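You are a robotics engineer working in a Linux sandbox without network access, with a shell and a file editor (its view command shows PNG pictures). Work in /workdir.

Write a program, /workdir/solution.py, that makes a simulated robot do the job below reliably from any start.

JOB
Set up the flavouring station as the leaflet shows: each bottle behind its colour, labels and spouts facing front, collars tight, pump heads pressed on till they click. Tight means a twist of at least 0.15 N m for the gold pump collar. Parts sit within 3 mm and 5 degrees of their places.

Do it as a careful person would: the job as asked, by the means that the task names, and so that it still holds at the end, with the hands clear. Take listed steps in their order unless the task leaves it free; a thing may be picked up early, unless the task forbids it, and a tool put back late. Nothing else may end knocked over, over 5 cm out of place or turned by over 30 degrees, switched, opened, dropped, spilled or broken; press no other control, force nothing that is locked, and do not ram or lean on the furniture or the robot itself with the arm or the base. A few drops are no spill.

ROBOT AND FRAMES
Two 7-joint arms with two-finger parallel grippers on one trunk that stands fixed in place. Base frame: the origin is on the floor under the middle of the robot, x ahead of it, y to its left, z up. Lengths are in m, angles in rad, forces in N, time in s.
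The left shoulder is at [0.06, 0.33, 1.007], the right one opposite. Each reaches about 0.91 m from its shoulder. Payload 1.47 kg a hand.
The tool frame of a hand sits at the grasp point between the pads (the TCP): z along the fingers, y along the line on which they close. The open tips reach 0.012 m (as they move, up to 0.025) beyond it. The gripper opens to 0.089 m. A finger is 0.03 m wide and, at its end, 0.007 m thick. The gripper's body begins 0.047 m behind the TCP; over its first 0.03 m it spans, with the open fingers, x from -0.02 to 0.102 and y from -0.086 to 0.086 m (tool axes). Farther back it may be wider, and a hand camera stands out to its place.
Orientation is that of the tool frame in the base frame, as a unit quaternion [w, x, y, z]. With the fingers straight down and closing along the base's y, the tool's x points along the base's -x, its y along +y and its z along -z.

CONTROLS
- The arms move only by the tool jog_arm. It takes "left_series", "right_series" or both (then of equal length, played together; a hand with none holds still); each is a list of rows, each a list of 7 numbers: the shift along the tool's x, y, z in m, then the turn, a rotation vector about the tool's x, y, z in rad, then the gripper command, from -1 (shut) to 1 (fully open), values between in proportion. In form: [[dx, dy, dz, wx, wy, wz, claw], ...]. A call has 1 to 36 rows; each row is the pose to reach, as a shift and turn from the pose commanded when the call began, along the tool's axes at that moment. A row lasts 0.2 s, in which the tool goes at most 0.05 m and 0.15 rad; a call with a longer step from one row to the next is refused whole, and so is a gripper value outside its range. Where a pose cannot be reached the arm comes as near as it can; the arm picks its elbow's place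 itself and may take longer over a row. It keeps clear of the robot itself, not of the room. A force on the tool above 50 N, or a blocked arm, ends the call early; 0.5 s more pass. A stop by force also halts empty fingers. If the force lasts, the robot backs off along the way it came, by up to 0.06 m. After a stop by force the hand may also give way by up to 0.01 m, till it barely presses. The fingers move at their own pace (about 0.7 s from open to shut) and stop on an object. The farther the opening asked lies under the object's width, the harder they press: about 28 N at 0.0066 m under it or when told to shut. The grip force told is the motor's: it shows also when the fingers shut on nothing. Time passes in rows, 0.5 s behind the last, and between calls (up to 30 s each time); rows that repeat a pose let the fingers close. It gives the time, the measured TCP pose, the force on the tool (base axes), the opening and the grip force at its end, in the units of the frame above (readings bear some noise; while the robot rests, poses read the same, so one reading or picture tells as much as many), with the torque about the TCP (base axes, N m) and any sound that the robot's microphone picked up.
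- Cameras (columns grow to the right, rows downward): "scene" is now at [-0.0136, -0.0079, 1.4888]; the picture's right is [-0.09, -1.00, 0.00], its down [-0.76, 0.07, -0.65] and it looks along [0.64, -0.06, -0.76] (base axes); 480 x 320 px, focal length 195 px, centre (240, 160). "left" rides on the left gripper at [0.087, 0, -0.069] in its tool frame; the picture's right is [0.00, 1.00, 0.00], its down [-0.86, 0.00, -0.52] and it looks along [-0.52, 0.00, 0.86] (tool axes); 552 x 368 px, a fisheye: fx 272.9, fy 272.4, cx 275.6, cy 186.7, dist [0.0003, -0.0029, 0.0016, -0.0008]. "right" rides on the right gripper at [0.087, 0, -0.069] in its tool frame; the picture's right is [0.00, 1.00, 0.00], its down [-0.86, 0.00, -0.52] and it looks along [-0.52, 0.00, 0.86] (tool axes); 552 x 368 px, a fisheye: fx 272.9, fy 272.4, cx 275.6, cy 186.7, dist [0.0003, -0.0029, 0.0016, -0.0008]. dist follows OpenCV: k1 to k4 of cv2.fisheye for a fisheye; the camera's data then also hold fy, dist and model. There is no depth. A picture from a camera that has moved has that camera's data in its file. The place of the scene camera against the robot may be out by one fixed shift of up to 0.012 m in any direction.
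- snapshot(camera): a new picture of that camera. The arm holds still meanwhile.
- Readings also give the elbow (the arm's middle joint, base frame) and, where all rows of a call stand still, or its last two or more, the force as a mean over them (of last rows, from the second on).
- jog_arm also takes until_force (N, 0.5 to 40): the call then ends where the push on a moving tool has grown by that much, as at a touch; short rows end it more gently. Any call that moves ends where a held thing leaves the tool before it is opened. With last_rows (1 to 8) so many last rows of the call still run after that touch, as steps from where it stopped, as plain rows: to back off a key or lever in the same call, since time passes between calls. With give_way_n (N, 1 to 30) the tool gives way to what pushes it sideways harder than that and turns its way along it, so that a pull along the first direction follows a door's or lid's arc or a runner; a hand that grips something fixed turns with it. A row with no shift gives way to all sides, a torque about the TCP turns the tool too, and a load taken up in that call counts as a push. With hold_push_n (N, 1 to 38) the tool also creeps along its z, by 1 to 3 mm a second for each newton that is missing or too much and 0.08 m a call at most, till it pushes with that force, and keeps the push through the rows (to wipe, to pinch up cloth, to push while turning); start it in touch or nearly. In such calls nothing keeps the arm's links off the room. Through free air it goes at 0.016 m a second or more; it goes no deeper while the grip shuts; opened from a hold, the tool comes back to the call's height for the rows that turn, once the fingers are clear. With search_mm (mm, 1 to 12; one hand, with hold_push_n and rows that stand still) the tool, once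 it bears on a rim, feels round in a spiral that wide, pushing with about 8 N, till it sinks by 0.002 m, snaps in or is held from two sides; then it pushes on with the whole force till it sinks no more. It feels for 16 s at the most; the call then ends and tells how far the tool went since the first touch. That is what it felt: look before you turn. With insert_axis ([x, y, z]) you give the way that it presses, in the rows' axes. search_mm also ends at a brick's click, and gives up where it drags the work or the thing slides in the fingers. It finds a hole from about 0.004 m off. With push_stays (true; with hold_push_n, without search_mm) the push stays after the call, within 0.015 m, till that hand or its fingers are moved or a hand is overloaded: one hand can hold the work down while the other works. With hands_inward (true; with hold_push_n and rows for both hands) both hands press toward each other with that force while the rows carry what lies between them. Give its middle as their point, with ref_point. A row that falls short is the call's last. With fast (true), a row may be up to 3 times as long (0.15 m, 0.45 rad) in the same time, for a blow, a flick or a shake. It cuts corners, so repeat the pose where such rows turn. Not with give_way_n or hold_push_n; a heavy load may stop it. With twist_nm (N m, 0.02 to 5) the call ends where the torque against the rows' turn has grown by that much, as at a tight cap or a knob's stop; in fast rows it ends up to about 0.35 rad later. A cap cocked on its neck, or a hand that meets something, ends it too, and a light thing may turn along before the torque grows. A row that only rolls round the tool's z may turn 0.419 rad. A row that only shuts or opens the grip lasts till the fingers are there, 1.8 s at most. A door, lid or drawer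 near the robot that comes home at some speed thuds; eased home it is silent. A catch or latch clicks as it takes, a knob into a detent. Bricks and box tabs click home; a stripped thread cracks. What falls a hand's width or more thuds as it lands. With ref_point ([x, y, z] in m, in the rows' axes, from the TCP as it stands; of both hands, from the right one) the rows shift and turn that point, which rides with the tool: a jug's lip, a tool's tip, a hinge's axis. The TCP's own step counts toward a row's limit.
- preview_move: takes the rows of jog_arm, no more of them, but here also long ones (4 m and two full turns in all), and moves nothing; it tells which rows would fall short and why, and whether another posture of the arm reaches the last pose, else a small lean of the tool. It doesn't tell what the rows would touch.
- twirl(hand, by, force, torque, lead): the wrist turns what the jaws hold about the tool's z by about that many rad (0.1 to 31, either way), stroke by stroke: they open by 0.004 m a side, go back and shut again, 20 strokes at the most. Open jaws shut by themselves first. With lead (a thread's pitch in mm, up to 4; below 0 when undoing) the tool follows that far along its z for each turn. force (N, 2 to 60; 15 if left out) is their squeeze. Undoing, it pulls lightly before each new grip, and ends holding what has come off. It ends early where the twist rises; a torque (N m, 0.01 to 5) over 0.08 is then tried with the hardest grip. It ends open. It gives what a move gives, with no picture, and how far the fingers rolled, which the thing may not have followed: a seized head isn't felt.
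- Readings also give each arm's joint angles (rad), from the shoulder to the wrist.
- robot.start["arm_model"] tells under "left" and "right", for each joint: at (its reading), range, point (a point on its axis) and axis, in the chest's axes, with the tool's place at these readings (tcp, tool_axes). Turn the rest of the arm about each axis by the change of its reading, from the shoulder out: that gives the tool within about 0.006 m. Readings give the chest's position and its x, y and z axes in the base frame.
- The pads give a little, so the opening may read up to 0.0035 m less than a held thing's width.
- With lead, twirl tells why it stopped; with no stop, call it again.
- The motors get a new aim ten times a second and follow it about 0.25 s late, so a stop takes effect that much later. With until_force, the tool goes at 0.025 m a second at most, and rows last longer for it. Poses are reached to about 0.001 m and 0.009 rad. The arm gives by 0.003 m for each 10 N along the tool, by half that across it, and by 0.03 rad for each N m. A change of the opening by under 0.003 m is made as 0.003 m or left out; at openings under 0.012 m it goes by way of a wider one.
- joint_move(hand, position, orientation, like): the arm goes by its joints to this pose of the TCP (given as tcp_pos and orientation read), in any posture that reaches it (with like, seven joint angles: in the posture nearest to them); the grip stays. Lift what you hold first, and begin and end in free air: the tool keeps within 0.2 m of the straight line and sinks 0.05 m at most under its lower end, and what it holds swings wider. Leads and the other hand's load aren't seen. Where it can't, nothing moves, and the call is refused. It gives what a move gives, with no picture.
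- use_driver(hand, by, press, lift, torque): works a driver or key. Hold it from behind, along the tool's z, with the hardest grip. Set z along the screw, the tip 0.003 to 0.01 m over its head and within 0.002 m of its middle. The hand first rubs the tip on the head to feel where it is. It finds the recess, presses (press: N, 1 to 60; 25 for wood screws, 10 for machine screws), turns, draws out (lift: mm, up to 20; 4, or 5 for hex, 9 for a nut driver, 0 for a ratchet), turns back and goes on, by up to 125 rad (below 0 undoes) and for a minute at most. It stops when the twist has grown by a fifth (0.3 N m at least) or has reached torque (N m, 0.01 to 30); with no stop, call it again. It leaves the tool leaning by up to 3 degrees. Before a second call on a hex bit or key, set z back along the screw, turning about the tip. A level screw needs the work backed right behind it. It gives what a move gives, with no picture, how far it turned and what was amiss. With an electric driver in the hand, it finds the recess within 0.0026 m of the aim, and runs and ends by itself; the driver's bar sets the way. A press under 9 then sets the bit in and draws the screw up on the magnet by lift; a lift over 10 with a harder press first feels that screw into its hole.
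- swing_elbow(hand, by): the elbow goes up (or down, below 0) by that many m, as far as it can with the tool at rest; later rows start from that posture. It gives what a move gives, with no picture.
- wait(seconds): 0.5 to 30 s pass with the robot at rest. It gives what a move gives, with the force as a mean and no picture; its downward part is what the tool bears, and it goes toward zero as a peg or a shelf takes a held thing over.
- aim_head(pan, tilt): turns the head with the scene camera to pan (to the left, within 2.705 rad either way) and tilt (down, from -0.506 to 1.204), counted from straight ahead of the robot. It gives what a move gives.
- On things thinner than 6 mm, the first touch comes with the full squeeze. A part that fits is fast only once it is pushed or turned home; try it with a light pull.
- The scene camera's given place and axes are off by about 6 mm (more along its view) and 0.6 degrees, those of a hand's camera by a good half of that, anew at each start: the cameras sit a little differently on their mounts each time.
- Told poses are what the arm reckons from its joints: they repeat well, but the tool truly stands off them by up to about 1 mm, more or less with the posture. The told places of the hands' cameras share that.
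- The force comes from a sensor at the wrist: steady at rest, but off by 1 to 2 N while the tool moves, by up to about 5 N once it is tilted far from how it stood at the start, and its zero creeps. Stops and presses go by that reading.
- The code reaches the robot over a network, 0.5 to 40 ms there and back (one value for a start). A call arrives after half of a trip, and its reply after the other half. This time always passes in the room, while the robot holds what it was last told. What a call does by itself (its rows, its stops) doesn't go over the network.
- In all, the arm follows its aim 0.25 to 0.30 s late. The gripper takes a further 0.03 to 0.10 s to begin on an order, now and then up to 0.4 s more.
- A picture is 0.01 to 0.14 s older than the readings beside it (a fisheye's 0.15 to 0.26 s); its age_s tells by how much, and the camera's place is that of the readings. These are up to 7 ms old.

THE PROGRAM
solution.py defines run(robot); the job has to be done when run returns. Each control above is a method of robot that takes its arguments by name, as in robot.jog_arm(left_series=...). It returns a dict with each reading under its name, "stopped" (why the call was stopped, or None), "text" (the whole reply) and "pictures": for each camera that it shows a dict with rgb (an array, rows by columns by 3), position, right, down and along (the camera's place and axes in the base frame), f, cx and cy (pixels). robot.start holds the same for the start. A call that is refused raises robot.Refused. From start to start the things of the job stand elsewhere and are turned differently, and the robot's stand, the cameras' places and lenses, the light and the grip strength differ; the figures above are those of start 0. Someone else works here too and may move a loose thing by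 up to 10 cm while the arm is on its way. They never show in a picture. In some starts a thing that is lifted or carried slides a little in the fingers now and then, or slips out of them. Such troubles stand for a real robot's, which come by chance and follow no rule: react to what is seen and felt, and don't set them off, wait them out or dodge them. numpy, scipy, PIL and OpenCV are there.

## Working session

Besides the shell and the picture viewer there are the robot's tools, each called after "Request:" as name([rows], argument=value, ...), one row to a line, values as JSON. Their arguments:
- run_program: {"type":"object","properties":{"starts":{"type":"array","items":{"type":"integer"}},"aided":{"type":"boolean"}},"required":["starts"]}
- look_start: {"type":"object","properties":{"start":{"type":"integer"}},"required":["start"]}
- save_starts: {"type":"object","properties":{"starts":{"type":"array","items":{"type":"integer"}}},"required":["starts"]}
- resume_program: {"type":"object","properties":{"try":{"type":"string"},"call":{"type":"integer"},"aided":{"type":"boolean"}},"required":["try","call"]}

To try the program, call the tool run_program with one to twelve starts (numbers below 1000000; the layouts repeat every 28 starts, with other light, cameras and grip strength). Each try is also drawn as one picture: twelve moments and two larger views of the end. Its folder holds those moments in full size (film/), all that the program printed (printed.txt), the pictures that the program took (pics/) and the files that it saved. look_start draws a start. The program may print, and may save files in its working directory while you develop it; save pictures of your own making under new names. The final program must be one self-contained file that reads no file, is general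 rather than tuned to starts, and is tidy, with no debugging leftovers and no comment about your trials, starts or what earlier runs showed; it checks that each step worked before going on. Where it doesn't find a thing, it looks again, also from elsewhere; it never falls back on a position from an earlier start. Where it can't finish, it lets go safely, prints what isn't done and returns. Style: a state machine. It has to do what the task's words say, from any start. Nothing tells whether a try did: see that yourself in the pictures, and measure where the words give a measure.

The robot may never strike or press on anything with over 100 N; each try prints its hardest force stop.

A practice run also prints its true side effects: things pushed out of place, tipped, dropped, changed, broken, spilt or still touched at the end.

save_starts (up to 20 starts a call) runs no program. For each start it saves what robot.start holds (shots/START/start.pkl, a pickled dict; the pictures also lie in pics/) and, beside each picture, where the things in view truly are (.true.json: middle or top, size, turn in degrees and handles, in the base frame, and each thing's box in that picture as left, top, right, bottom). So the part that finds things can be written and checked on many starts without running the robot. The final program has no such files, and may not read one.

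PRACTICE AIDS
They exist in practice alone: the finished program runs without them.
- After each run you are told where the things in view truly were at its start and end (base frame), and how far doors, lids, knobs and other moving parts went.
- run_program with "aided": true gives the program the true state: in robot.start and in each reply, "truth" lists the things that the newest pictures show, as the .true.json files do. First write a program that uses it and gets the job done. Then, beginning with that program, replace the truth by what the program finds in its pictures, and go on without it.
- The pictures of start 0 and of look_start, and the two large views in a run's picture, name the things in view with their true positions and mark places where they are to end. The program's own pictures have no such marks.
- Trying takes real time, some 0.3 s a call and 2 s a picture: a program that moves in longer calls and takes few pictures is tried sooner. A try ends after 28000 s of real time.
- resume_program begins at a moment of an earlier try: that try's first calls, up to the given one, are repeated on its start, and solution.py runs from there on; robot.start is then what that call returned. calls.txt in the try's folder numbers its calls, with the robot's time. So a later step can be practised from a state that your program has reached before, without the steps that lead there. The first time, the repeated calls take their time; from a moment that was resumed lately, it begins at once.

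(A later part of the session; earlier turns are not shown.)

```bash
cd /workdir && cat src/p6_job.py
```

```text
# ---------------------------------------------------------------- the job

TABLE_GUESS = 0.75
SETS = (PUMP, COLLAR, HEAD)
STEPS = [(PAN, None), (GRATE, None), *((BOTTLES[colour], colour) for colour in POCKETS),
         *((PUMP, colour) for colour in reversed(POCKETS)), *product((COLLAR, HEAD), POCKETS)]
ZONES = [(-110, 0), (-100, 300), (-100, -300)]    # these cover the table before and beside the stand
BENCH = (-140, 0)    # a free spot before the stand
LANES = {PUMP: -105, COLLAR: -140, HEAD: -140}    # x at which these are carried along before the stand
PROBES = [(0, 0), (-2.5, 0), (2.5, 0), (0, 2), (0, -2), (-5, 0), (5, 0), (-8, 0), (8, 0)]    # mm ahead and aside
SIDE_HOLD = 50       # mm above its place at which fingers that hold a pump by its body meet the bottle
SLIDE = 16 * MM      # how far a carried part may slide down in the fingers unnoticed
MOST_SETBACKS = 14
TIGHT = 0.24         # N m, well above the twist that is asked for
ASKEW = 3 * DEG      # a spout that points farther aside is turned


@dataclass(eq=False)
class Part:
    kind: Kind
    frame: np.ndarray
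    mounted: bool = False     # a collar or head that sits on its bottle but is not finished yet
    turned: float = 0.0       # how far a collar has been screwed on
    touched: bool = False     # so it may no longer stand upright


def title(step):
    kind, colour = step
    return f"{kind.name} on the {colour} bottle" if kind in SETS else kind.name


class Station:
    """The state machine. Each state is a method that gives the next state."""

    def __init__(self, robot):
        self.robot = robot
        self.arms = [Arm(robot, name) for name in ("left", "right")]
        self.stand = None        # the stand's pose, as last seen
        self.layout = None       # and as first seen
        self.loose = []          # parts that have been seen waiting
        self.done = []           # steps that are finished
        self.part = None         # the part being worked on
        self.in_hand = None      # its pose in the tool frame while it is held
        self.grip = None         # the tool's pose at the part as it takes it
        self.put = None          # and as it puts it in its place
        self.stroke = None       # the angle by which the hand turns a collar at a time
        self.target = None       # the pose in which the part is to be let go
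        self.width = None        # between the pads as they hold the part (mm)
        self.opening = None      # of the fingers as they come and go (mm)
        self.home = None         # how far above its place it may be let go (mm)
        self.refuge = None       # the tool's pose at which the part can be set down instead
        self.last = None         # where a part that is being sought was last
        self.setbacks = 0        # in this step
        self.balks = 0           # setbacks since a part was last lifted
        self.tried = []          # tool poses in which a strayed part has been taken in this step

    def run(self):
        state = self.find_stand
        while state:
            try:
                state = state()
            except (Trouble, self.robot.Refused) as trouble:
                print(f"{state.__name__}: {trouble}")
                self.setbacks += 1
                self.balks += 1
                state = self.recover
            if state and self.setbacks > MOST_SETBACKS:
                state = self.give_up

    # -- what is where

    @property
    def step(self):
        return next((step for step in STEPS if step not in self.done), None)

    def seat(self, step, fast=True):
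        """A part's place; a collar or head that is not fast yet sits higher."""
        kind, colour = step
        sunk = {COLLAR: THREAD_LENGTH, HEAD: HEAD_TRAVEL}.get(kind, 0) * fast
        return self.stand @ pose((kind.seat[0] * MM, POCKETS.get(colour, 0) * MM, kind.seat[1] * MM - sunk))

    def scene(self, *but):
        """The solids that are known, with their poses, but for the parts, steps and shapes given."""
        things = [(STAND, STAND, self.stand)]
        things += [(step, HOLLOW_PAN if step[0] is PAN else step[0].solids, self.seat(step)) for step in self.done]
        things += [(part, part.kind.solids, self.held if part is self.part and self.holding else part.frame)
                   for part in self.loose]
        return [(solids, frame) for thing, solids, frame in things if thing not in but]

    def round_bottle(self):
        """Points on what stands round the bottle that is being fitted."""
        return cloud(self.scene(self.part, *(step for step in self.done if step[1] == self.step[1])))

    @property
    def holding(self):
        return self.in_hand is not None

    @property
    def held(self):
        return self.arm.tool @ self.in_hand

    def missing(self, kind):
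        """How many parts of a kind are still needed but not known."""
        return sum(step[0] is kind and step not in self.done for step in STEPS) - len(self.waiting(kind))

    def waiting(self, kind):
        return [part for part in self.loose if part.kind is kind]

    def rank(self, part):
        """Orders parts of one kind: one that is on its bottle, one with room round it, one begun with, a near one."""
        free = not hemmed_in(part.kind, part.frame, cloud(self.scene(part)))
        return part.mounted, free, part.touched, -distance(part.frame, self.bench)

    def on_table(self, points):
        x, y, _ = carry(inverse(self.layout), points).T
        return (x > -0.25) & (x < 0.12) & (np.abs(y) < 0.56)

    def zone(self, place):
        return carry(self.layout, np.r_[place, 0] * MM)

    @property
    def bench(self):
        return self.stand @ pose(np.r_[BENCH, 0] * MM)

    def height(self):
        """How far the held part is above its place."""
        return self.held[2, 3] - self.target[2, 3]

    # -- getting about

    def travel(self, goal):
        """Takes the working hand, and what it holds, over everything to a pose."""
        arm = self.arm
        body = [(hand_shape(round(arm.opening, 3)), np.eye(4))]
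        if self.holding:
            body.append((self.part.kind.solids, self.in_hand @ pose(-SLIDE * UP)))
            obstacles, floor = cloud(self.scene(self.part)), 0.02
        else:
            obstacles, floor = cloud(self.scene()), 0.16 if (PUMP, "blue") not in self.done else 0.06
        if angle_between(arm.aim, goal) > (115 if max(tilt_of(arm.aim), tilt_of(goal)) < 60 * DEG else 30) * DEG:
            floor = 0.2    # room for the hand to swing round
        stops = route(arm.aim, goal, cloud(body), obstacles, self.stand[2, 3] + floor)
        arm.glide(*map(arm.drawn_in, stops), goal)

    def take_arm(self, arm):
        if arm is not self.arm:
            self.park()
        self.arm = arm

    def take_arm_for(self, point):
        self.take_arm(self.arms[0 if point[1] > 0 else 1])

    def park(self):
        if distance(self.arm.aim, self.arm.home) > 0.01:
            self.travel(self.arm.home)

    # -- looking

    def recognise(self, view, kind, frame, radius, others):
        """Settles a waiting part near a pose; gives how sure that is, and the pose."""
        turns = np.arange(-4, 4.1, 1 if kind.corner else 4) * DEG if kind.yaws else [0]
        middle = np.multiply(kind.pinch, MM) * UP
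        if kind is GRATE:
            frame = sweep(view, kind.afar, frame, radius, 2 * MM, turns, others)[1]
            frame = sweep(view, kind.solids, frame, 8 * MM, MM, turns, others)[1]
            spread = (3, 3, 5, 3, 8, 3)
            frame = fit([view], kind.solids, frame, spread, others, middle=middle)[1]
            return max((fit([view], kind.solids, frame @ pose((0, bars * 8 * MM, 0)), spread, others, (2, 2, 2), middle)
                        for bars in range(-2, 3)), key=by_first)
        spread, best = (3, 3, 0.5, 0.1, 0.1, 4 if kind.yaws else 0.01), (0, frame)
        for yaw in sorted(range(-180, 180, 12), key=abs) if kind is HEAD else [0]:    # a spout may point anywhere
            guess = sweep(view, kind.solids, frame @ pose(axes=turn(z=yaw * DEG)), radius, 2 * MM, turns, others)[1]
            share, guess = fit([view], kind.solids, guess, spread, others, middle=middle)
            if share > best[0] + 0.1 * (abs(yaw) > 40):
                best = share, guess
            if share > 0.8:
                break
        return best

    def spot(self, view, kind, centre):
        """Notes the parts of a kind that a picture shows round a point."""
        centre = np.r_[centre[:2], self.stand[2, 3] + kind.rests * MM]
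        yaws = ((-15, 15) if kind is GRATE else (0,)) if kind.yaws else ()
        taken = [self.seat(step) for step in self.done if step[0] is kind]
        found = [self.recognise(view, kind, frame, 4 * MM, [])
                 for frame in search(view, kind.afar or kind.solids, centre, 0.21, yaws, 7 if kind in SETS else 4)
                 if self.on_table(frame[:3, 3]) and all(distance(frame, seat) > 0.045 for seat in taken)]
        for share, frame in sorted(found, key=by_first, reverse=True):
            new = all(distance(frame, part.frame) > 0.022 for part in self.waiting(kind))
            if share > 0.6 and new and self.missing(kind):
                self.loose.append(Part(kind, frame))

    def look_at(self, centre, away=0.34, shift=(0, 0, 0)):
        """A picture of a point from above, or from as far toward a shifted place as the arm and the room allow."""
        arm, obstacles = self.arm, cloud(self.scene())
        tools = (shifted(arm.facing(centre, away + more), np.multiply(shift, share * MM))
                 for more in (0, 0.03, 0.06, 0.1) for share in (1, 0.7, 0.4, 0))
        free = (tool for tool in tools if arm.slack(tool) > 10 * MM and room(tool, FULL_OPENING, obstacles) > 12 * MM)
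        self.travel(next(free, arm.facing(centre, 0.34)))
        arm.fingers(FULL_OPENING)
        return arm.view()

    def survey(self, centre, kinds):
        """Looks round a point for the missing parts of some kinds, from two places if need be."""
        self.take_arm_for(centre)
        for shift in ((-120 * kinds[0].is_bottle, 0, 0), (-40, -110 * self.arm.side, 0)):
            if any(map(self.missing, kinds)):
                view = self.look_at(centre, shift=shift)
                for kind in filter(self.missing, kinds):
                    self.spot(view, kind, centre)

    def review(self, part):
        """Looks whether a part's neighbours are still where they were, and for those that are not."""
        neighbours = [other for other in self.loose if other is not part and distance(other.frame, part.frame) < 0.15]
        if not neighbours:
            return
        centre = np.r_[part.frame[:2, 3], self.stand[2, 3]]
        self.take_arm_for(centre)
        view = self.look_at(centre, shift=(-120 * any(other.kind.is_bottle for other in neighbours), 0, 0))
        gone = [other for other in neighbours if in_sight(view, other.kind.solids, other.frame, self.scene(other))
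                and self.recognise(view, other.kind, other.frame, 4 * MM, self.scene(other))[0] < 0.45]
        self.loose = [other for other in self.loose if other not in gone]
        for other in gone:
            self.survey(np.r_[other.frame[:2, 3], self.stand[2, 3]], [other.kind])

    def look_twice(self, kind, centre, away):
        """Two pictures of a point from different sides. A bottle's colour shows only at a slant."""
        self.take_arm_for(centre)
        axes = turn(z=self.arm.chain.bearing(pose(centre))) * away / MM
        sides = ((-0.3, 0.5), (-0.3, -0.5)) if kind.is_bottle else ((-0.25, 0.25), (0, -0.25))
        return [self.look_at(centre, away, axes @ (forward, aside * self.arm.side, 0)) for forward, aside in sides]

    def suspects(self, kind, last):
        """Yields, look by look, the points at which a strayed part may lie."""
        seat, table, patch = self.seat(self.step, fast=False), self.stand[2, 3], kind.patch[2] * MM * UP
        if np.linalg.norm(last - seat[:3, 3]) < 0.06:
            yield [carry(seat, patch)]
        across = np.arange(-0.2, 0.2, 0.3 * kind.patch[1] * MM)
        for away, centre in product((0.32, 0.25), [np.r_[last[:2], table], *map(self.zone, ZONES)]):
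            views, points = self.look_twice(kind, centre, away), []
            if kind.corner or kind.is_bottle:
                yaws, most = (range(-90, 90, 30), 2) if kind.corner else (range(-180, 180, 30), 6)
                frames = search(views[0], kind.afar or kind.solids, centre + 2 * MM * UP, 0.21, yaws, most)
                points += [carry(frame, patch) for frame in frames if likeness(views, kind, frame, self.scene()) > 0.35]
            if not kind.corner:
                grid = centre + lattice(across, across, np.arange(0.008, 0.14, 0.6 * kind.patch[1] * MM))
                points += find_patches(views, kind, grid[self.on_table(grid)], self.scene(), 4)
            yield filter(self.on_table, points)

    def inspect(self, kind, point):
        """A close look from two sides at what lies at a point: how sure it is that this is a part, and its pose."""
        low, high = bounds(kind.solids, np.eye(4))
        views = self.look_twice(kind, point, 0.17 + 0.55 * (high - low).max())
        share, frame = find_pose(views, kind, point, self.scene(), self.stand[2, 3])
        return share * self.on_table(carry(frame, kind.patch[2] * MM * UP)), frame

    def search_stand(self, view, centre):
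        spread = (8, 8, 15 if self.layout is None else 0.5, 0.1, 0.1, 4)
        found = [fit([view], STAND, frame, spread, reaches=(8, 5, 3, 2))
                 for frame in search(view, STAND, centre, 0.2, (0,), 3)]
        return max(found, key=by_first, default=(0, None))

    def see_stand(self, view):
        """How sure it is that the stand is about where it was, and its pose in a picture."""
        return fit([view], STAND, self.stand, (2, 2, 0.5, 0.02, 0.02, 1), self.scene(STAND))

    def note_stand(self, frame):
        self.stand = pose(np.r_[frame[:2, 3], self.stand[2, 3]], turn(z=heading(frame)))

    def check_stand(self):
        """Looks at the stand from the front, and searches for it if it has been moved."""
        view = self.look_at(carry(self.stand, (-0.02, 0, 0.02)), 0.3)
        share, frame = self.see_stand(view)
        if share < 0.6:
            share, frame = self.search_stand(view, self.stand[:3, 3])
        if share > 0.7 and distance(frame, self.stand) > 2 * MM:
            self.note_stand(frame)

    def see_target(self, view):
        """Finds the part's place on the thing that takes it, which has some play of its own."""
        kind, colour = self.step
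        self.target = self.seat(self.step, fast=False)
        if kind in (GRATE, COLLAR, HEAD):
            host = (PAN, None) if kind is GRATE else (PUMP, colour)
            play, height = (0.4, 0) if kind is GRATE else (0.01, 0.13)
            spread, middle = (1, 1, 0.3, 0.1, 0.1, play), height * UP
< truncated lines 290-490 >
...ay or jams(forward - way + 0.3, aside, half, 0, 0):
            return False
        arm.feel([tool(forward - way + 0.8, aside + 0.2, depth, 0, 0) for depth in (half + 0.5, kind.mouth + 3)], 4, MM)
        return self.height() < self.home * MM

    def tuck(self):
        if self.dip(3.5, 5) or self.dip(5.5, 9):
            return self.release
        raise Trouble(f"the {self.part.kind.name} does not go into its place")

    def takes_stem(self):
        """Presses lightly on the head; tells whether it sinks onto the pump's stem."""
        before = self.height()
        self.arm.lower(19 * MM, 26, MM)
        return self.arm.clicked or before - self.height() > 1.8 * MM

    def insert(self):
        """Lowers the part into its place; where it catches, lifts it a little and tries round about.
        A bottle that has got past the rim of its pocket is pushed on."""
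        arm, kind = self.arm, self.part.kind
        clear, rim, along = (kind.mouth + 24) * MM, kind.mouth * MM, ahead(arm.aim)
        for forward, aside in PROBES:
            self.hover(shifted(self.target, (forward * along + aside * np.cross(UP, along)) * MM + clear * UP))
            if self.height() < 65 * MM or not arm.lower(self.height() - 55 * MM, 3.5, 3 * MM):
                arm.lower(self.height() + 6 * MM, 3.5, 1.5 * MM)
            rim = max(rim, self.height())
            rubs = kind.is_bottle and 5 * MM < self.height() < rim - 1.5 * MM
            if rubs and arm.lower(self.height() - 2 * MM, 12, 1.5 * MM):
                arm.ease()
            self.check_hold()
            clear = rim + 6 * MM if kind.is_bottle else self.height() + 6 * MM
            if self.height() < self.home * MM and (kind is not HEAD or self.takes_stem()):
                self.part.mounted = kind in (COLLAR, HEAD)
                self.part.frame = self.target
                return {COLLAR: self.regrip, HEAD: self.press}.get(kind, self.release)
        raise Trouble(f"the {kind.name} catches {self.height() / MM:.0f} mm above its place")

    def regrip(self):
        """Lets the collar settle on the neck, to take it anew in the grip that suits turning."""
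        self.let_go()
        return self.locate

    def twist(self, axis):
        """The torque on the hand about the upright through a point."""
        return (self.arm.torque + np.cross(self.arm.tool[:3, 3] - axis, self.arm.force))[2]

    def holds_twist(self, axis, idle):
        """Turns on by single degrees; tells whether the twist at rest rises to that of a tight collar."""
        for _ in range(8):
            self.arm.rest()
            if self.twist(axis) - idle > TIGHT:
                return True
            self.arm.play([pivot(axis, turn(z=-1 * DEG)) @ self.arm.aim])
        return False

    def tighten(self):
        """Screws the collar down stroke by stroke, the last turns slowly, till it is tight."""
        arm, collar = self.arm, self.part
        axis, most = collar.frame[:3, 3], collar.turned + 1.5 * THREAD_ANGLE

        def turned(tool, angle):
            """A tool pose screwed along the thread; below zero is on."""
            return shifted(pivot(axis, turn(z=angle)) @ tool, THREAD_LENGTH * angle / THREAD_ANGLE * UP)

        def sweep_to(tool, angle, pace):
            return [turned(tool, part) for part in np.linspace(0, angle, int(abs(angle) / pace) + 2)[1:]]
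        while collar.turned < most:
            sunk = THREAD_LENGTH * min(collar.turned / THREAD_ANGLE, 1)
            collar.frame = pose(np.r_[axis[:2], self.seat(self.step, fast=False)[2, 3] - sunk])
            start = collar.frame @ self.grip
            back = heading(start @ inverse(arm.aim))
            if back > 5 * DEG:
                arm.fingers(COLLAR.opening * MM)
                arm.play(sweep_to(arm.aim, back, 7 * DEG))
            arm.go(start, within=MM)
            arm.fingers(SHUT)
            self.check_hold()
            idle = self.twist(axis)
            pace = (6 if collar.turned + self.stroke < 0.93 * THREAD_ANGLE else 2) * DEG
            stop = arm.play(sweep_to(shifted(start, -0.8 * MM * UP), -self.stroke, pace), twist_nm=0.2)
            tight = stop and self.holds_twist(axis, idle)
            angle = heading(start @ inverse(arm.tool))
            if tight and collar.turned + angle < 0.8 * THREAD_ANGLE:
                arm.play(sweep_to(arm.aim, angle, 6 * DEG), twist_nm=0.5)
                raise Trouble("the collar binds before it is down")
            collar.turned += angle
            if tight:
                return self.release
        raise Trouble("the collar does not get tight")

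    def press(self):
        """Presses the head on with the fingers that hold it."""
        arm = self.arm
        for _ in range(3):
            if not arm.clicked:
                arm.lower(8 * MM, 30, MM)
        clicked = arm.clicked
        arm.ease()
        if clicked:
            return self.release
        self.let_go()
        return self.push

    def grip_on_pump(self, frame):
        """Chooses the arm for a head that sits on its pump; gives the tool's pose in the head's frame."""
        arm, grip, _ = choose_grip(self.arms, HEAD, frame, self.seat(self.step), self.round_bottle())
        self.take_arm(arm)
        return grip

    def push(self):
        """Presses on the top of a head with shut fingers, till it clicks or is found to be down."""
        seat = self.seat(self.step)
        axes, arm = (seat @ self.grip_on_pump(seat))[:3, :3], self.arm
        top = np.r_[self.target[:2, 3], seat[2, 3] + HEAD_HEIGHT]
        down = pose(top, axes) @ pose((14.5 * MM, 0, 2.1 * MM - finger_tip(SHUT)))
        self.travel(shifted(down, 35 * MM * UP))
        arm.fingers(SHUT)
        arm.go(shifted(down, 22 * MM * UP), within=MM)
        if not arm.lower(28 * MM, 3.5, 1.5 * MM):
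            self.part.mounted = False
            raise Trouble("the head is not on the pump")
        for _ in range(6):
            if not arm.clicked and arm.force[2] < 45:
                arm.lower(10 * MM, 30, MM)
        home = arm.clicked or arm.tool[2, 3] < down[2, 3] + 2 * MM
        arm.ease()
        arm.go(shifted(arm.aim, 30 * MM * UP))
        if not home:
            raise Trouble("the head does not click")
        return self.release

    def turn_spout(self):
        """Takes a head that has clicked and turns it on its stem till the spout faces front."""
        frame = self.part.frame
        self.setbacks += 1
        self.clasp(frame @ self.grip_on_pump(frame))
        self.arm.go(pivot(frame[:3, 3], turn(z=heading(self.stand) - heading(frame))) @ self.arm.aim)
        return self.release

    def let_go(self):
        arm = self.arm
        arm.fingers(max(self.opening * MM, arm.asked))
        self.in_hand = None
        arm.play(arm.path([shifted(arm.aim, 50 * MM * UP)], 0.02))

    def release(self):
        self.part.frame = self.seat(self.step)
        self.let_go()
        return self.tick_off if self.part.kind is COLLAR else self.verify

    def verify(self):
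        """Looks whether the part is in its place; in doubt, from other sides too."""
        arm, kind, seat = self.arm, self.part.kind, self.seat(self.step)
        others, direction = self.scene(self.part), ahead(arm.aim)
        for aside in (0, 1, -1):
            if kind.corner:
                view = self.look_at(seat[:3, 3] - (0.09, 0, 0), 0.24, (0, 60 * aside, 0))
                share, frame = fit([view], kind.solids, seat, (2, 2, 2, 0.5, 2, 1), others, (3, 2, 2))
            else:
                self.travel(lookout(arm, kind, seat, turn(z=20 * aside * DEG) @ direction))
                share, frame = self.recognise(arm.view(), kind, seat, 3 * MM, others)
            if share > 0.45 and distance(frame, seat) < 7 * MM and lean(frame) < 5 * DEG:
                self.part.frame = frame
                return self.turn_spout if kind is HEAD and angle_between(frame, seat) > ASKEW else self.tick_off
        raise Trouble(f"the {kind.name} does not sit in its place")

    def tick_off(self):
        self.loose.remove(self.part)
        self.done.append(self.step)
        self.part = self.last = None
        self.setbacks, self.balks, self.tried = 0, 0, []
        for arm in self.arms:
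            arm.handicap = 0
        return self.choose

    # -- states that follow a setback

    def lay_down(self):
        """Lowers the held part at its refuge till it rests on something."""
        clear = (self.part.kind.lift[2] + 10) * MM + SLIDE
        self.travel(shifted(self.refuge, clear * UP))
        if self.arm.lower(clear + 6 * MM, 3.5, 2 * MM):
            self.arm.ease()
        self.part.frame = self.held

    def free_hand(self):
        """Sets down what is held, or notes where it was lost, and gets the fingers clear.
        Tells whether the part was brought to its refuge."""
        arm, part, brought = self.arm, self.part, False
        if self.holding and not part.mounted:
            arm.rest()
            part.frame, brought = self.held, self.holds_well()
            if brought:
                arm.play(arm.path([shifted(arm.aim, (arm.tool[2, 3] - arm.aim[2, 3] + 15 * MM) * UP)], 0.01))
                self.lay_down()
                part.frame = self.refuge @ self.in_hand
            elif arm.opening > MM and arm.lower(foot(hand_shape(0), arm.tool) - self.stand[2, 3], 3.5, 2 * MM):
                arm.ease()
        if part:
            self.let_go()
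        return brought

    def recover(self):
        """Takes up the step afresh, with a new look at the stand and for the part."""
        if self.layout is None:
            return self.find_stand
        self.arm.handicap += 10 * (self.setbacks > 2)
        brought = self.free_hand() and self.setbacks <= 2 and not self.tried
        part, self.part = self.part, None
        self.check_stand()
        if part is None:
            return self.choose if self.step is None or self.waiting(self.step[0]) else self.seek
        if part.mounted or brought:
            return self.choose
        if part.touched:
            self.review(part)
        self.forget(part)
        if not part.touched and self.balks < 3:
            self.survey(np.r_[self.last[:2], self.stand[2, 3]], [part.kind])
        return self.seek if self.missing(part.kind) else self.choose

    def forget(self, part):
        self.loose.remove(part)
        self.last = part.frame[:3, 3]

    def seek(self):
        """Looks for a part that may lie in any way: first where it was last, then all over the table.
        The more has been looked at, the less sure it needs to be of the best find."""
        kind, inspected, best = self.step[0], [], (0, None)
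        for looks, points in enumerate(self.suspects(kind, self.zone(kind.zone) if self.last is None else self.last)):
            bar = max(kind.found - 0.04 * looks, 0.45)
            for point in points:
                if best[0] < bar and all(np.linalg.norm(point - other) > 0.015 for other in inspected):
                    inspected.append(point)
                    best = max(best, self.inspect(kind, point), key=by_first)
            if best[0] >= bar:
                self.part = Part(kind, best[1], touched=True)
                self.loose.append(self.part)
                return self.judge
        print(f"a {kind.name} is nowhere to be seen")
        return self.choose if self.waiting(kind) else self.give_up

    def judge(self):
        """Decides what to do with a part that has been found again. One that balks too often is taken another way."""
        part, kind = self.part, self.part.kind
        seat, angle = self.seat(self.step, fast=False), skew(kind, part.frame)
        x, y, z = part.frame[:3, 3]
        on_bench = abs(y - self.zone(BENCH)[1]) < 0.12
        levels = self.stand[2, 3] + np.multiply([0] if on_bench else [4, kind.rests], MM)
        rest = min(levels, key=lambda level: abs(z - level))
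        if lean(part.frame) > (8 if kind is PAN else 5) * DEG:
            return self.pick_up
        if distance(part.frame, seat) < 4 * MM and abs(angle - skew(kind, seat)) < 4 * DEG:
            part.frame = self.target = seat
            part.mounted = kind in (COLLAR, HEAD)
            return self.choose if part.mounted else self.tick_off
        if abs(z - rest) < 4 * MM and abs(angle) < 30 * DEG and self.balks % 4 < 3 and (on_bench or kind is not PAN):
            part.frame = pose((x, y, rest), turn(z=angle))
            return self.choose
        return self.pick_up

    def clasp(self, take):
        """Feels its way down to a tool pose and shuts the fingers, which get longer as they do so."""
        arm, part = self.arm, self.part
        clear = bounds(part.kind.solids, part.frame)[1][2] - foot(finger_shape(self.width * MM), take) + 10 * MM
        growth = (finger_tip(self.width * MM) - finger_tip(self.opening * MM)) * np.cos(tilt_of(take))
        self.travel(shifted(take, (clear + 20 * MM) * UP))
        arm.fingers(self.opening * MM)
        arm.go(shifted(take, clear * UP), within=MM)
        rise = 0
        if arm.lower(clear - 6 * MM, 5, 3 * MM) or arm.lower(growth + 8 * MM, 5, MM):
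            arm.ease()
            rise = arm.tool[2, 3] + growth - take[2, 3]
        if rise > min(0.4 * self.width + 6, 20) * MM:
            raise Trouble(f"the fingers met something on the way to the {part.kind.name}")
        arm.go(shifted(take, rise * UP), pace=0.01)
        arm.fingers(SHUT)
        self.check_hold()

    def pick_up(self):
        """Takes a part as it lies and sets it down in a better way. A pump goes straight to its bottle."""
        part, kind, seat = self.part, self.part.kind, self.seat(self.step)
        self.setbacks += 1
        arm, take, land, self.width, settled = choose_regrasp(
            self.arms, kind, part.frame, self.bench[:3, 3], seat, cloud(self.scene(part)), self.tried)
        self.tried.append(take)
        self.opening = self.width + CLASP_PLAY
        self.take_arm(arm)
        self.clasp(take)
        self.in_hand = inverse(arm.tool) @ settled
        direct = kind is PUMP and lean(land @ self.in_hand) < 45 * DEG
        if direct:
            self.in_hand = self.in_hand @ pose(axes=turn(z=heading(seat) - heading(land @ self.in_hand)))
            self.home = SIDE_HOLD
        self.refuge = take if direct else land
        self.lift(kind.lift[2] * UP)
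        if direct:
            return self.bring
        self.lay_down()
        self.let_go()
        self.forget(part)
        self.part = None
        return self.seek

    def give_up(self):
        for step in STEPS:
            if step not in self.done:
                print(f"not done: {title(step)}")
        try:
            self.free_hand()
            if self.layout is not None:
                self.park()
        except (Trouble, self.robot.Refused) as trouble:
            print(f"the hand is not clear: {trouble}")
        return None

    def finish(self):
        self.park()
        return None


def run(robot):
    Station(robot).run()
```

```bash
cd /workdir && sed -n 285,495p src/p6_job.py
```

```text
        self.target = self.seat(self.step, fast=False)
        if kind in (GRATE, COLLAR, HEAD):
            host = (PAN, None) if kind is GRATE else (PUMP, colour)
            play, height = (0.4, 0) if kind is GRATE else (0.01, 0.13)
            spread, middle = (1, 1, 0.3, 0.1, 0.1, play), height * UP
            share, frame = fit([view], host[0].solids, self.seat(host), spread, self.scene(host), middle=middle)
            if share > 0.5:
                self.target = pose(np.r_[frame[:2, 3], self.target[2, 3]], turn(z=heading(frame)))

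    # -- states

    def find_stand(self):
        for arm in self.arms:
            arm.go(shifted(arm.aim, max(1.1 - arm.aim[2, 3], 0) * UP))
            arm.hop(arm.home, arm.chain.posture(arm.home))
        for x, y, side in ((0.68, 0, 0), (0.68, 0, 1), (0.62, 0.25, 0), (0.62, -0.25, 1)):
            self.arm = arm = self.arms[side]
            centre = np.array([x, y, TABLE_GUESS])
            arm.glide(arm.facing(centre, 0.38))
            share, frame = self.search_stand(arm.view(), centre)
            if share > 0.6:
                self.stand = pose(frame[:3, 3], turn(z=heading(frame)))
                return self.calibrate
            arm.glide(arm.home)
        raise Trouble("the stand is nowhere to be seen")

    def calibrate(self):
        """Finds how the cameras sit on the hands, from the fingers and from the stand seen from several sides."""
        shots = []
        for arm in sorted(self.arms, key=lambda arm: arm is not self.arm):
            self.take_arm(arm)
            pictures = []
            for aside in (-32, 0, 32):
                arm.glide(arm.facing(carry(self.stand, (-0.02, 0, 0.02)), 0.3, aside * DEG))
                pictures.append(arm.snapshot())
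            arm.mount_error = np.eye(4)
            arm.mount_error = fit_fingers([arm.view(picture).with_fingers() for picture in pictures], arm.mount)
            shots += [(self.arms.index(arm), arm.view(picture)) for picture in pictures]
        sights = []
        for number, (side, view) in enumerate(shots):
            def seen(x, side=side, view=view):
                return inverse(view.camera @ screw(x[6 * side:6 * side + 6]))

            def stand(x, seen=seen, slot=16 + 3 * number):
                return seen(x) @ shifted(self.stand @ screw([*x[12:15], 0, 0, x[15]]), x[slot:slot + 3])

            def hand(x, seen=seen, view=view):
                return seen(x) @ view.tool
            sights += [(view, STAND, stand, []), (view.with_fingers(), finger_shape(view.opening), hand, [])]
        spread = ([3 * MM] * 3 + [0.35 * DEG] * 3) * 2 + [10 * MM] * 3 + [2 * DEG] + [0.5 * MM] * 3 * len(shots)
        x, shares = refine(sights, spread, (10, 7, 5, 3, 2, 2))
        if min(shares[::2]) < 0.55:
            raise Trouble("the pictures of the stand do not agree")
        for side, arm in enumerate(self.arms):
            arm.mount_error = arm.mount_error @ screw(x[6 * side:6 * side + 6])
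        self.layout = self.stand = self.stand @ screw([*x[12:15], 0, 0, x[15]])
        return self.take_stock

    def take_stock(self):
        """Looks over both trays, first on the side of the hand that is out already."""
        groups = (list(BOTTLES.values()), [COLLAR, HEAD], [PUMP])
        for kinds in sorted(groups, key=lambda kinds: -kinds[0].zone[1] * self.arm.side):
            self.survey(self.zone(kinds[0].zone), kinds)
        return self.choose

    def choose(self):
        """Picks the part for the next step of the leaflet, looking for it first if need be."""
        self.part = None
        if self.step is None:
            return self.finish
        kind = self.step[0]
        if not self.waiting(kind):
            self.survey(self.zone(kind.zone), [kind])
        if not self.waiting(kind):
            raise Trouble(f"no {kind.name} stands ready")
        self.part = max(self.waiting(kind), key=self.rank)
        self.width, self.opening, self.home = kind.width, kind.opening, kind.home
        return self.push if self.part.mounted and kind is HEAD else self.locate

    def locate(self):
        """Chooses a grip and has a close look at the part from a little way off."""
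        part, kind, seat = self.part, self.part.kind, self.seat(self.step)
        if not kind.yaws:
            part.frame = pose(part.frame[:3, 3])
        if part.mounted:
            arm, self.grip, self.stroke = choose_stroke(self.arms, seat, self.round_bottle())
        else:
            arm, self.grip, self.put = choose_grip(self.arms, kind, part.frame, seat, cloud(self.scene(part)))
        self.take_arm(arm)
        self.travel(lookout(arm, kind, part.frame, ahead(part.frame @ self.grip)))
        arm.fingers(FULL_OPENING if kind is PAN else kind.opening * MM)
        share, frame = self.recognise(arm.view(), kind, part.frame, (4 if kind is PAN else 10) * MM, self.scene(part))
        if share < (0.35 if part.mounted else 0.55):
            part.mounted = False
            raise Trouble(f"the {kind.name} is not where it was")
        turned = angle_between(part.frame, frame)
        if share > 0.55:
            part.frame = frame
        if turned > 15 * DEG:
            raise Trouble(f"the {kind.name} has been turned")
        return self.close_in

    def close_in(self):
        """Goes to just above the part and makes sure that it is still there."""
        arm, part, kind = self.arm, self.part, self.part.kind
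        if kind is PAN:
            arm.fingers(kind.opening * MM)
        top = bounds(kind.solids, part.frame)[1][2] - pinch_point(kind, part.frame)[2]
        arm.glide(shifted(part.frame @ self.grip, (top + (32 if part.mounted else 12) * MM) * UP))
        view, others = arm.view(), self.scene(part)
        if in_sight(view, kind.solids, part.frame, others):
            spread, middle = (2, 2, 0.05, 0.1, 0.1, 1 if kind.yaws else 0.01), np.multiply(kind.pinch, MM) * UP
            fits = [fit([view], solids, part.frame, spread, others, (6, 4, 3, 2), middle)
                    for solids in (kind.solids, kind.detail) if solids]
            if max(fits, key=by_first)[0] < max(kind.sure - 0.1 * self.balks, 0.35) and not part.mounted:
                raise Trouble(f"the {kind.name} has been moved")
            if fits[0][0] > 0.65 and kind is not GRATE:
                part.frame = fits[0][1]
        return self.grasp

    def grasp(self):
        arm, part, kind = self.arm, self.part, self.part.kind
        tool, part.touched = part.frame @ self.grip, True
        arm.go(shifted(tool, (arm.aim[2, 3] - tool[2, 3] - 4 * MM) * UP), within=MM)
        if arm.lower(arm.aim[2, 3] - tool[2, 3], 6, 4 * MM) and arm.tool[2, 3] > tool[2, 3] + 3 * MM:
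            raise Trouble(f"the fingers met something on the way to the {kind.name}")
        if part.mounted:
            return self.tighten
        arm.fingers(SHUT)
        self.check_hold()
        between_pads = carry(inverse(arm.tool), pinch_point(kind, part.frame)) * (1, 0, 1)
        self.in_hand = pose(between_pads, self.put[:3, :3].T) @ pose(np.multiply(kind.pinch, -MM))
        self.refuge = tool if kind is PUMP else self.bench @ inverse(self.in_hand)
        self.lift(kind.lift)
        return self.bring

    def lift(self, way):
        self.arm.go(shifted(self.arm.aim, 8 * MM * UP), shifted(self.arm.aim, np.multiply(way, MM)), pace=0.015)
        self.check_hold()
        self.balks = 0

    def holds_well(self):
        return max(self.width - 4.5, 1) < self.arm.opening / MM < self.width + 3

    def check_hold(self):
        if not self.holds_well():
            raise Trouble(f"the fingers do not hold the {self.part.kind.name}")

    def over_seat(self, back, up):
        seat = self.seat(self.step, fast=False)
        return shifted(seat, self.stand[:3, :3] @ (-back * MM, 0, up * MM)) @ inverse(self.in_hand)

    def bring(self):
        """Carries the part to the stand, low over the table for as long as it can, and looks at its place."""
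        arm, kind = self.arm, self.part.kind
        if kind in LANES:
            self.travel(self.over_seat(kind.seat[0] - LANES[kind], 60 - kind.seat[1]))
        self.travel(self.over_seat(kind.approach[0], kind.mouth + (20 if kind.corner else 24)))
        self.check_hold()
        view = arm.view()
        share, frame = self.see_stand(view)
        if share < 0.35 and not self.setbacks:
            raise Trouble("the stand is not where it was")
        if share > 0.65 and kind.is_bottle:
            self.note_stand(frame)
        for back in kind.approach[1:]:
            arm.glide(self.over_seat(back, kind.mouth + 14))
            view = arm.view()
        self.see_target(view)
        return self.tuck if kind.corner else self.insert

    def hover(self, place):
        """Takes the held part to a pose near by, keeping to the higher of the two levels."""
        arm = self.arm
        goal = place @ inverse(self.in_hand)
        rise = goal[2, 3] - arm.aim[2, 3]
        arm.go(shifted(arm.aim, rise * UP) if rise > 0 else shifted(goal, -rise * UP), goal, pace=0.02, within=0.8 * MM)
        self.check_hold()

    def dip(self, forward, aside):
        """Dips a near corner of a flat part into its recess, some mm off the two walls, feels for these,
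        and lays the part level along them. Tells whether it went in."""
        arm, kind = self.arm, self.part.kind
        side, half = np.sign(ahead(arm.aim)[1]) or 1, kind.mouth / 2
        corner, outward = np.array([-kind.corner[0], side * kind.corner[1], half]) * MM, side * self.target[:3, 1]
        steep, slanted = (half + np.array([5.5, 7])) / kind.corner / 2

        def tool(forward, aside, depth, pitch, roll):
            shift = np.array([forward, -side * aside, kind.mouth - depth]) * MM
            dipped = pivot(corner, turn(y=-pitch) @ turn(x=-side * roll))
            return self.target @ pose(shift) @ dipped @ inverse(self.in_hand)

        def jams(*stage):
            return arm.feel([tool(*stage)], 7, MM) or arm.rest()[2] > idle[2] + 2
        self.hover(tool(forward, aside, -14, steep, slanted) @ self.in_hand)
        idle = arm.rest()
        way = not jams(forward, aside, half, steep, slanted) and arm.nudge(outward, 2 * aside + 2)
        if not way:
            return False
        for aside in aside - way + np.array([1, 1.7, 2.4]):
            if jams(forward, aside, half, steep, 0):
                return False
            if (idle - arm.force) @ outward < 1:
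                break
        way = arm.nudge(-self.target[:3, 0], 2 * forward + 2)
        if not way or jams(forward - way + 0.3, aside, half, 0, 0):
            return False
        arm.feel([tool(forward - way + 0.8, aside + 0.2, depth, 0, 0) for depth in (half + 0.5, kind.mouth + 3)], 4, MM)
        return self.height() < self.home * MM

    def tuck(self):
```

```bash
cd /workdir && cat src/p4_arm.py; cat mock.py
```

```text
# ---------------------------------------------------------------- moving

FULL_OPENING = 0.0888
SHUT = 0.0
MOST_ROWS = 36
AWKWARD = np.array([0, 0, 2, 0, 2, 0, 0.5])    # how much each joint's turn from zero spoils a posture


class Trouble(Exception):
    """Something did not go as planned."""


def tool_axes(yaw, tilt):
    """Fingers leaning from straight down toward the yaw, with the camera above them."""
    return turn(z=yaw) @ turn(y=-tilt) @ np.diag([1.0, -1.0, -1.0])


def ahead(tool):
    """The level direction in which a tool leans."""
    return np.cross(UP, tool[:3, 1])


def tilt_of(tool):
    return np.arccos(-tool[2, 2])


def between(start, goal, shares):
    whole = Rotation.from_matrix(goal[:3, :3] @ start[:3, :3].T).as_rotvec()
    return [pose(start[:3, 3] + share * (goal[:3, 3] - start[:3, 3]), turn(*share * whole) @ start[:3, :3])
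            for share in shares]


class Chain:
    """An arm's joints and links."""

    def __init__(self, model, chest):
        self.at, self.axes = np.array(model["at"]), unit(np.array(model["axis"]))
        self.points, self.ranges = np.add(model["point"], chest), np.array(model["range"])
        self.end = pose(np.add(model["tcp"], chest), Rotation.from_matrix(np.transpose(model["tool_axes"])).as_matrix())

    def forward(self, joints):
        """The tool's pose, and how it moves with each joint."""
        frame, points, axes = np.eye(4), [], []
        for point, axis, angle in zip(self.points, self.axes, joints - self.at):
            points.append(carry(frame, point))
            axes.append(frame[:3, :3] @ axis)
            bend = turn(*axis * angle)
            frame = frame @ pose(point - bend @ point, bend)
        tool = frame @ self.end
        return tool, np.hstack([np.cross(axes, tool[:3, 3] - points), axes]).T

    def solve(self, goal, joints, wanted, weights):
        """From the joints given, the posture for a tool pose that is nearest to the wanted one."""
        for round_ in range(40):
            tool, slopes = self.forward(joints)
            miss = np.r_[goal[:3, 3] - tool[:3, 3], unscrew(goal @ inverse(tool))[3:]]
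            scale = np.array([300, 300, 300, 100, 100, 100])
            rows = np.vstack([scale[:, None] * slopes, np.diag(weights), np.eye(7)])
            step = np.linalg.lstsq(rows, np.r_[scale * miss, weights * (wanted - joints), np.zeros(7)], rcond=None)[0]
            joints = joints + step / max(np.abs(step).max() / 0.3, 1)
            if np.abs(step).max() < 0.002:
                break
        return joints

    def bearing(self, tool):
        return np.arctan2(*(tool[:3, 3] - self.points[0])[1::-1])

    def squared(self, tool):
        """The pose turned about the upright till the tool leans straight away from the shoulder."""
        return pose(tool[:3, 3], tool_axes(self.bearing(tool), tilt_of(tool)))

    def posture(self, goal):
        """The joint angles for a tool pose that keep the elbow up and the wrist straight."""
        joints = np.array([self.bearing(goal) * self.axes[0, 2], 0.4, 0, 1.9, 0, 0.3, 0])
        for stop in between(self.squared(goal), goal, (0, 0.25, 0.6, 1)):
            joints = self.solve(stop, joints, np.zeros(7), AWKWARD)
        return joints

    def agility(self, joints):
        """Near zero in those postures in which the joints have to race to move the tool."""
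        slopes = self.forward(joints)[1]
        return np.linalg.svd(np.vstack([4 * slopes[:3], slopes[3:]]), compute_uv=False)[-1]

    def leeway(self, joints):
        """The least angle that a joint has left to turn."""
        return min((joints - self.ranges[:, 0]).min(), (self.ranges[:, 1] - joints).min())

    def hops(self, start, goal, splits=4):
        """Postures on the way to another, so close together that the tool keeps to the straight line.
        None if there are no such."""
        shares = (0.5, 0.25, 0.75)
        wanted = between(self.forward(start)[0], self.forward(goal)[0], shares)
        strays = [unscrew(inverse(frame) @ self.forward(start + share * (goal - start))[0])
                  for frame, share in zip(wanted, shares)]
        if np.linalg.norm(np.multiply(strays, [1, 1, 1, 0.1, 0.1, 0.05]), axis=1).max() < 9 * MM:
            return [goal]
        if splits == 0:
            return None
        middle = (start + goal) / 2
        middle = self.solve(wanted[0], middle, middle, np.ones(7))
        first = self.hops(start, middle, splits - 1)
        second = first and self.hops(middle, goal, splits - 1)
        return second and first + second

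    def way(self, start, goal):
        """Postures that take the tool straight to a pose, or None.
        If need be, the tool leans straight away from the shoulder meanwhile."""
        for stops in ([], [self.squared(self.forward(start)[0]), self.squared(goal)]):
            postures = [start] + [self.posture(stop) for stop in stops + [goal]]
            legs = [self.hops(a, b) for a, b in zip(postures, postures[1:])]
            if all(legs):
                return sum(legs, [])
        return None


class Arm:
    def __init__(self, robot, name):
        self.robot, self.name = robot, name
        self.side = 1 if name == "left" else -1
        self.chain = Chain(robot.start["arm_model"][name], robot.start["chest position"])
        self.shoulder = self.chain.points[0]
        self.home = pose([0.42, self.side * 0.38, 1.08], tool_axes(0, 25 * DEG))
        self.read(robot.start)
        self.aim, self.asked = self.tool, FULL_OPENING
        self.mounts_told = []
        self.mount_error = np.eye(4)
        self.handicap = 0        # grows with each setback in a step, so that the other arm gets its turn
        self.note_mount(robot.start["pictures"][name])

    def read(self, reply):
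        w, x, y, z = reply[f"{self.name}_orientation"]
        self.tool = pose(reply[f"{self.name}_tcp_pos"], Rotation.from_quat([x, y, z, w]).as_matrix())
        self.opening = reply[f"{self.name}_opening"]
        self.force = np.array(reply[f"{self.name}_wrist_force"])
        self.torque = np.array(reply[f"{self.name}_ft_torque"])
        self.joints = np.array(reply[f"{self.name}_joint angles"])
        self.clicked = any(sound in str(reply.get("heard")) for sound in ("snap", "click"))

    def note_mount(self, picture):
        self.mounts_told.append(unscrew(inverse(self.tool) @ camera_pose(picture)))
        self.mount_told = screw(np.median(self.mounts_told, axis=0))

    @property
    def mount(self):
        return self.mount_told @ self.mount_error

    def snapshot(self):
        """Rests a moment first, as a picture is older than the pose told with it."""
        self.play([self.aim])
        picture = self.robot.snapshot(camera=self.name)["pictures"][self.name]
        self.note_mount(picture)
        return picture

    def view(self, picture=None):
        return View(picture or self.snapshot(), self.mount_told, self.mount, round(self.opening, 4))

    def facing(self, target, away, aside=0.0):
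        """The tool pose from which the camera looks at a point; the farther the point, the more the tool leans."""
        tilt = np.interp(np.linalg.norm((target - self.shoulder)[:2]), (0.42, 0.6, 0.8), (20, 33, 46)) * DEG
        axes = tool_axes(self.chain.bearing(pose(target)) + aside, tilt)
        return pose(target - axes @ carry(self.mount, [0, 0, away]), axes)

    def slack(self, tool):
        """How much reach is left at a pose."""
        wrist = tool[:3, 3] - 0.2468 * tool[:3, 2] - self.shoulder
        along = wrist @ tool[:3, 2]
        across = np.sqrt(max(wrist @ wrist - along ** 2, 0))
        return min(0.649 - np.hypot(along, across - 0.076), np.linalg.norm(wrist) - 0.26)

    def drawn_in(self, tool):
        """The pose, moved as far toward the shoulder as it takes to be within reach."""
        inward = unit((self.shoulder - tool[:3, 3]) * (1, 1, 0))
        options = (shifted(tool, way * MM * inward) for way in range(0, 120, 5))
        return next((option for option in options if self.slack(option) > 5 * MM), tool)

    def play(self, frames, openings=None, **options):
        """Runs rows of tool poses and openings; gives the reason if they were cut short."""
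        openings = openings or [self.asked] * len(frames)
        for first in range(0, len(frames), MOST_ROWS):
            chunk = list(zip(frames, openings))[first:first + MOST_ROWS]
            rows = [[*map(float, unscrew(inverse(self.aim) @ frame)), min(2 * opening / FULL_OPENING - 1, 1)]
                    for frame, opening in chunk]
            reply = self.robot.jog_arm(**{f"{self.name}_series": rows}, **options)
            self.read(reply)
            self.aim, self.asked = chunk[-1]
            if reply["stopped"] or not options and distance(self.aim, self.tool) > 15 * MM:
                self.aim = self.tool
            if reply["stopped"]:
                return reply["stopped"]
        return None

    def path(self, goals, pace):
        frames, start = [], self.aim
        for goal in goals:
            move = unscrew(inverse(start) @ goal)
            count = int(1.3 * max(np.linalg.norm(move[:3]) / pace, np.linalg.norm(move[3:]) / 0.14)) + 1
            even = np.arange(1, count + 1) / count
            frames += between(start, goal, even - 0.3 * np.sin(2 * np.pi * even) / (2 * np.pi)) + [goal]
            start = goal
        return frames

    def miss(self, goal):
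        """How far, and by what angle, the tool is from a pose."""
        return np.linalg.norm(unscrew(inverse(goal) @ self.tool).reshape(2, 3), axis=1)

    def go(self, *goals, opening=None, pace=0.03, within=3 * MM):
        """Moves a short way through free air by way of the goals, and corrects its aim by the readings."""
        frames = self.path(goals, pace) + [goals[-1]]
        for _ in range(3):
            stop = self.play(frames, [self.asked if opening is None else opening] * len(frames))
            if stop:
                raise Trouble(f"the {self.name} hand was stopped: {stop}")
            way, angle = self.miss(goals[-1])
            self.aim = between(self.aim, self.tool, [0.5 if way < 2.5 * MM else 1])[0]
            if way < within and angle < 6 * within:
                return
            frames = self.path(goals[-1:], pace)
        if way > 3 * MM or angle > 2 * DEG:
            raise Trouble(f"the {self.name} hand does not reach its goal")

    def feel(self, goals, force, step):
        """Moves by way of the goals till it meets something; tells whether it did."""
        frames = []
        for start, goal in zip([self.aim, *goals], goals):
            way, angle = np.linalg.norm(unscrew(inverse(start) @ goal).reshape(2, 3), axis=1)
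            count = int(max(way, 0.1 * angle) / step) + 1
            frames += between(start, goal, np.arange(1, count + 1) / count)
        return self.play(frames, until_force=force) is not None

    def lower(self, by, force, step):
        return self.feel([shifted(self.aim, -by * UP)], force, step)

    def ease(self):
        """Takes the pressure off what the tool has been pressed down on."""
        self.play(self.path([shifted(self.aim, (self.tool[2, 3] - self.aim[2, 3]) * UP)], 0.01))

    def rest(self):
        """The force on the tool as it stands still."""
        self.play([self.aim] * 3)
        return self.force

    def nudge(self, direction, most, force=1.3):
        """Shifts the tool in tiny steps, resting after each, till it bears lightly on something.
        Gives how many mm it went, or None if it met nothing."""
        start, idle = self.aim, self.rest()
        for way in np.arange(0.7, most, 0.7):
            self.play([shifted(start, way * MM * direction)] * 4)
            if (idle - self.force) @ direction > force:
                return way
        return None

    def fingers(self, opening):
        self.play([self.aim] * 2, [opening] * 2)

    def hop(self, goal, joints):
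        x, y, z, w = map(float, Rotation.from_matrix(goal[:3, :3]).as_quat())
        reply = self.robot.joint_move(hand=self.name, position=goal[:3, 3].tolist(), orientation=[w, x, y, z],
                                      like=joints.tolist())
        self.read(reply)
        self.aim = self.tool if reply["stopped"] else goal
        if reply["stopped"]:
            raise Trouble(f"the {self.name} hand was stopped: {reply['stopped']}")

    def glide(self, *goals):
        """Moves a long way through free air by way of the goals, in postures of its own choice."""
        for goal in goals:
            postures = self.chain.way(self.joints, goal)
            try:
                for joints in postures or []:
                    self.hop(goal if joints is postures[-1] else self.chain.forward(joints)[0], joints)
            except self.robot.Refused:
                postures = None
            if not postures:
                self.go(goal)
# kinematic dry run: no pictures, truth stands in for vision
from dev import *
import sys,time
class Robot:
    class Refused(Exception): pass
    def __init__(s,st):
        s.start=pickle.load(open('shots/%d/start.pkl'%st,'rb')); s.r={k:v for k,v in s.start.items()}; s.r['stopped']=None
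        s.ch={h:Chain(s.start['arm_model'][h],s.start['chest position']) for h in('left','right')}
        s.q={h:np.array(s.start[h+'_joint angles']) for h in s.ch}; s.cmd={h:s.ch[h].forward(s.q[h])[0] for h in s.ch}
        s.n=s.hops=0; s.warn=[]; s.S=None; s.elb=0
    def out(s,h):
        T=s.ch[h].forward(s.q[h])[0]; x,y,z,w=Rotation.from_matrix(T[:3,:3]).as_quat(); s.n+=1
        s.r.update({h+'_tcp_pos':T[:3,3],h+'_orientation':[w,x,y,z],h+'_joint angles':s.q[h]})
        q=s.q[h]; s.elb=max(s.elb,(1 if h=='left' else -1)*np.sin(q[0])*np.sin(q[1])*.293)
        if np.abs(q[:6:2]).max()>2 and s.S.layout is not None or abs(q[6])>2.97: s.w('limit %s'%q)
        return dict(s.r)
    def w(s,t): s.warn.append('%s %s %s'%(s.S.step and title(s.S.step),s.S.state,t))
    def joint_move(s,hand,position,orientation,like):
        w,x,y,z=orientation; G=pose(position,Rotation.from_quat([x,y,z,w]).as_matrix()); c=s.ch[hand]; like=np.array(like)
        if distance(c.forward(like)[0],G)>.002: s.w('unreach %s'%G[:3,3])
        if like[3]<.42 or like[3]>2.92: s.w('J4 %s %s'%(G[:3,3],like))
        A=c.forward(s.q[hand])[0]; F=[c.forward(s.q[hand]+t*(like-s.q[hand]))[0] for t in(.25,.5,.75)]
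        dev=max(distance(a,b) for a,b in zip(F,between(A,G,(.25,.5,.75))))
        if dev>.012 and s.S.layout is not None: s.w('dev %.0f %s %s'%(dev*1e3,s.q[hand],like))
        s.q[hand]=like; s.cmd[hand]=G; s.hops+=1; s.r['stopped']=None; return s.out(hand)
    def jog_arm(s,**k):
        h='left' if 'left_series' in k else 'right'; c=s.ch[h]; C=s.cmd[h]; q0=s.q[h]; prev=np.eye(4); s.r['stopped']=None; s.r['heard']=''
        for row in k[h+'_series']:
            d=unscrew(inverse(prev)@screw(np.array(row[:6]))); prev=screw(np.array(row[:6]))
            if np.linalg.norm(d[:3])>.05 or np.linalg.norm(d[3:])>.15: s.w('long row')
            G=C@prev; q=s.q[h]
            for _ in range(8):
                T,J=c.forward(q); e=np.r_[G[:3,3]-T[:3,3],unscrew(G@inverse(T))[3:]]
                q=q+J.T@np.linalg.solve(J@J.T+1e-5*np.eye(6),e)
            if np.abs(q-s.q[h]).max()>.35: s.w('race %.2f %s'%(np.abs(q-s.q[h]).max(),q))
            s.q[h]=q
        s.cmd[h]=G; op=(row[6]+1)/2*FULL_OPENING; S=s.S
        s.r[h+'_opening']=op if op>0 else S.part.kind.width*MM
        s.r[h+'_ft_torque']=[0,0,0]
        if S.state=='press' and len(S.done)!=15 or S.state=='push' and k.get('until_force')==30: s.r['heard']='snap'
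        if S.state=='push' and k.get('until_force')==3.5: s.r['stopped']='touch'
        if 'twist_nm' in k and S.part.turned>1000*DEG: s.r['stopped']='twist'; s.r[h+'_ft_torque']=[0,0,.3]
        return s.out(h)
class M(Station):
    def run(s):
        state=s.find_stand
        while state: s.state=state.__name__; state=state()
    def search_stand(s,v,c): return 1,s.true_stand
    def calibrate(s):
        for arm in s.arms:
            s.take_arm(arm)
            for a in (-32,0,32): arm.glide(arm.facing(carry(s.stand,(-.02,0,.02)),.3,a*DEG))
        s.layout=s.stand
        for kinds in ([PUMP],list(BOTTLES.values())): s.survey(s.zone(kinds[0].zone),kinds)
        return s.choose
    def spot(s,v,kind,c): s.loose+=[p for p in s.all if p.kind is kind]
    def recognise(s,v,k,f,r,o): return 1,f
    def holds_twist(s,a,i): return True
    def takes_stem(s): Station.takes_stem(s); return True
    tl=[]
    def grasp(s):
        s.tl=s.tl+[s.arm.name[0]+'%.0f'%(tilt_of(s.grip)/DEG)+('/%.0f'%(s.stroke/DEG) if s.part.mounted else '')]
        return Station.grasp(s)
_h=Chain.way
def way(c,a,g):
    p=_h(c,a,g)
    if p is None: r.w('noway %s'%g[:3,3])
    elif len(p)>9: r.w('fallback %d %s %s'%(len(p),a,p[-1]))
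    return p
Chain.way=way
S.fit=lambda v,so,f,*a,**k:(1,f)
S.in_sight=lambda *a:True
Arm.nudge=lambda s,d,most:(s.play([shifted(s.aim,d*(most/2)*MM)]),most/2)[1]
Arm.view=lambda s,p=None:None
for st in map(int,sys.argv[1:]):
    T=truth(st); g=lambda n:sorted([t for t in T if n in t['name']],key=lambda t:-t['centre'][1])
    loose=[Part(PAN,tpose(g('drip pan')[0])),Part(GRATE,tpose(g('grate')[0]))]
    for c,n in zip(reversed(POCKETS),('caramel','mint','cherry','blueberry')): loose.append(Part(BOTTLES[c],tpose(g(n)[0])))
    loose+=[Part(PUMP,tpose(t)) for t in g('tube')]+[Part(COLLAR,tpose(t)) for t in g('collar')]+[Part(HEAD,shifted(tpose(t),(-.0455,0,0))) for t in g('collar')]
    for q in loose:
        if abs(heading(q.frame))>2: q.frame=q.frame@pose(axes=turn(z=np.pi))
    tg=g('grate')[0]['tilt']
    if tg>3: loose[1].frame=loose[1].frame@pose((0,0,.007))@pose(axes=turn(y=-tg*DEG*(1 if st%4 else -1)))
    if st%2: loose[0].frame=shifted(loose[0].frame,(.03,0,0))
    r=Robot(st); m=r.S=M(r); m.all=loose; m.true_stand=tpose(g('syrup stand')[0]); t0=time.time()
    try: m.run()
    except Trouble as e: r.w('TROUBLE %s'%e)
    print(st,m.true_stand[:2,3],'gt',tg,'done',len(m.done),'calls',r.n,'hops',r.hops,'elbow out %.2f'%r.elb,' '.join(m.tl)); [print('   '+w,flush=True) for w in r.warn[:4]]
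```

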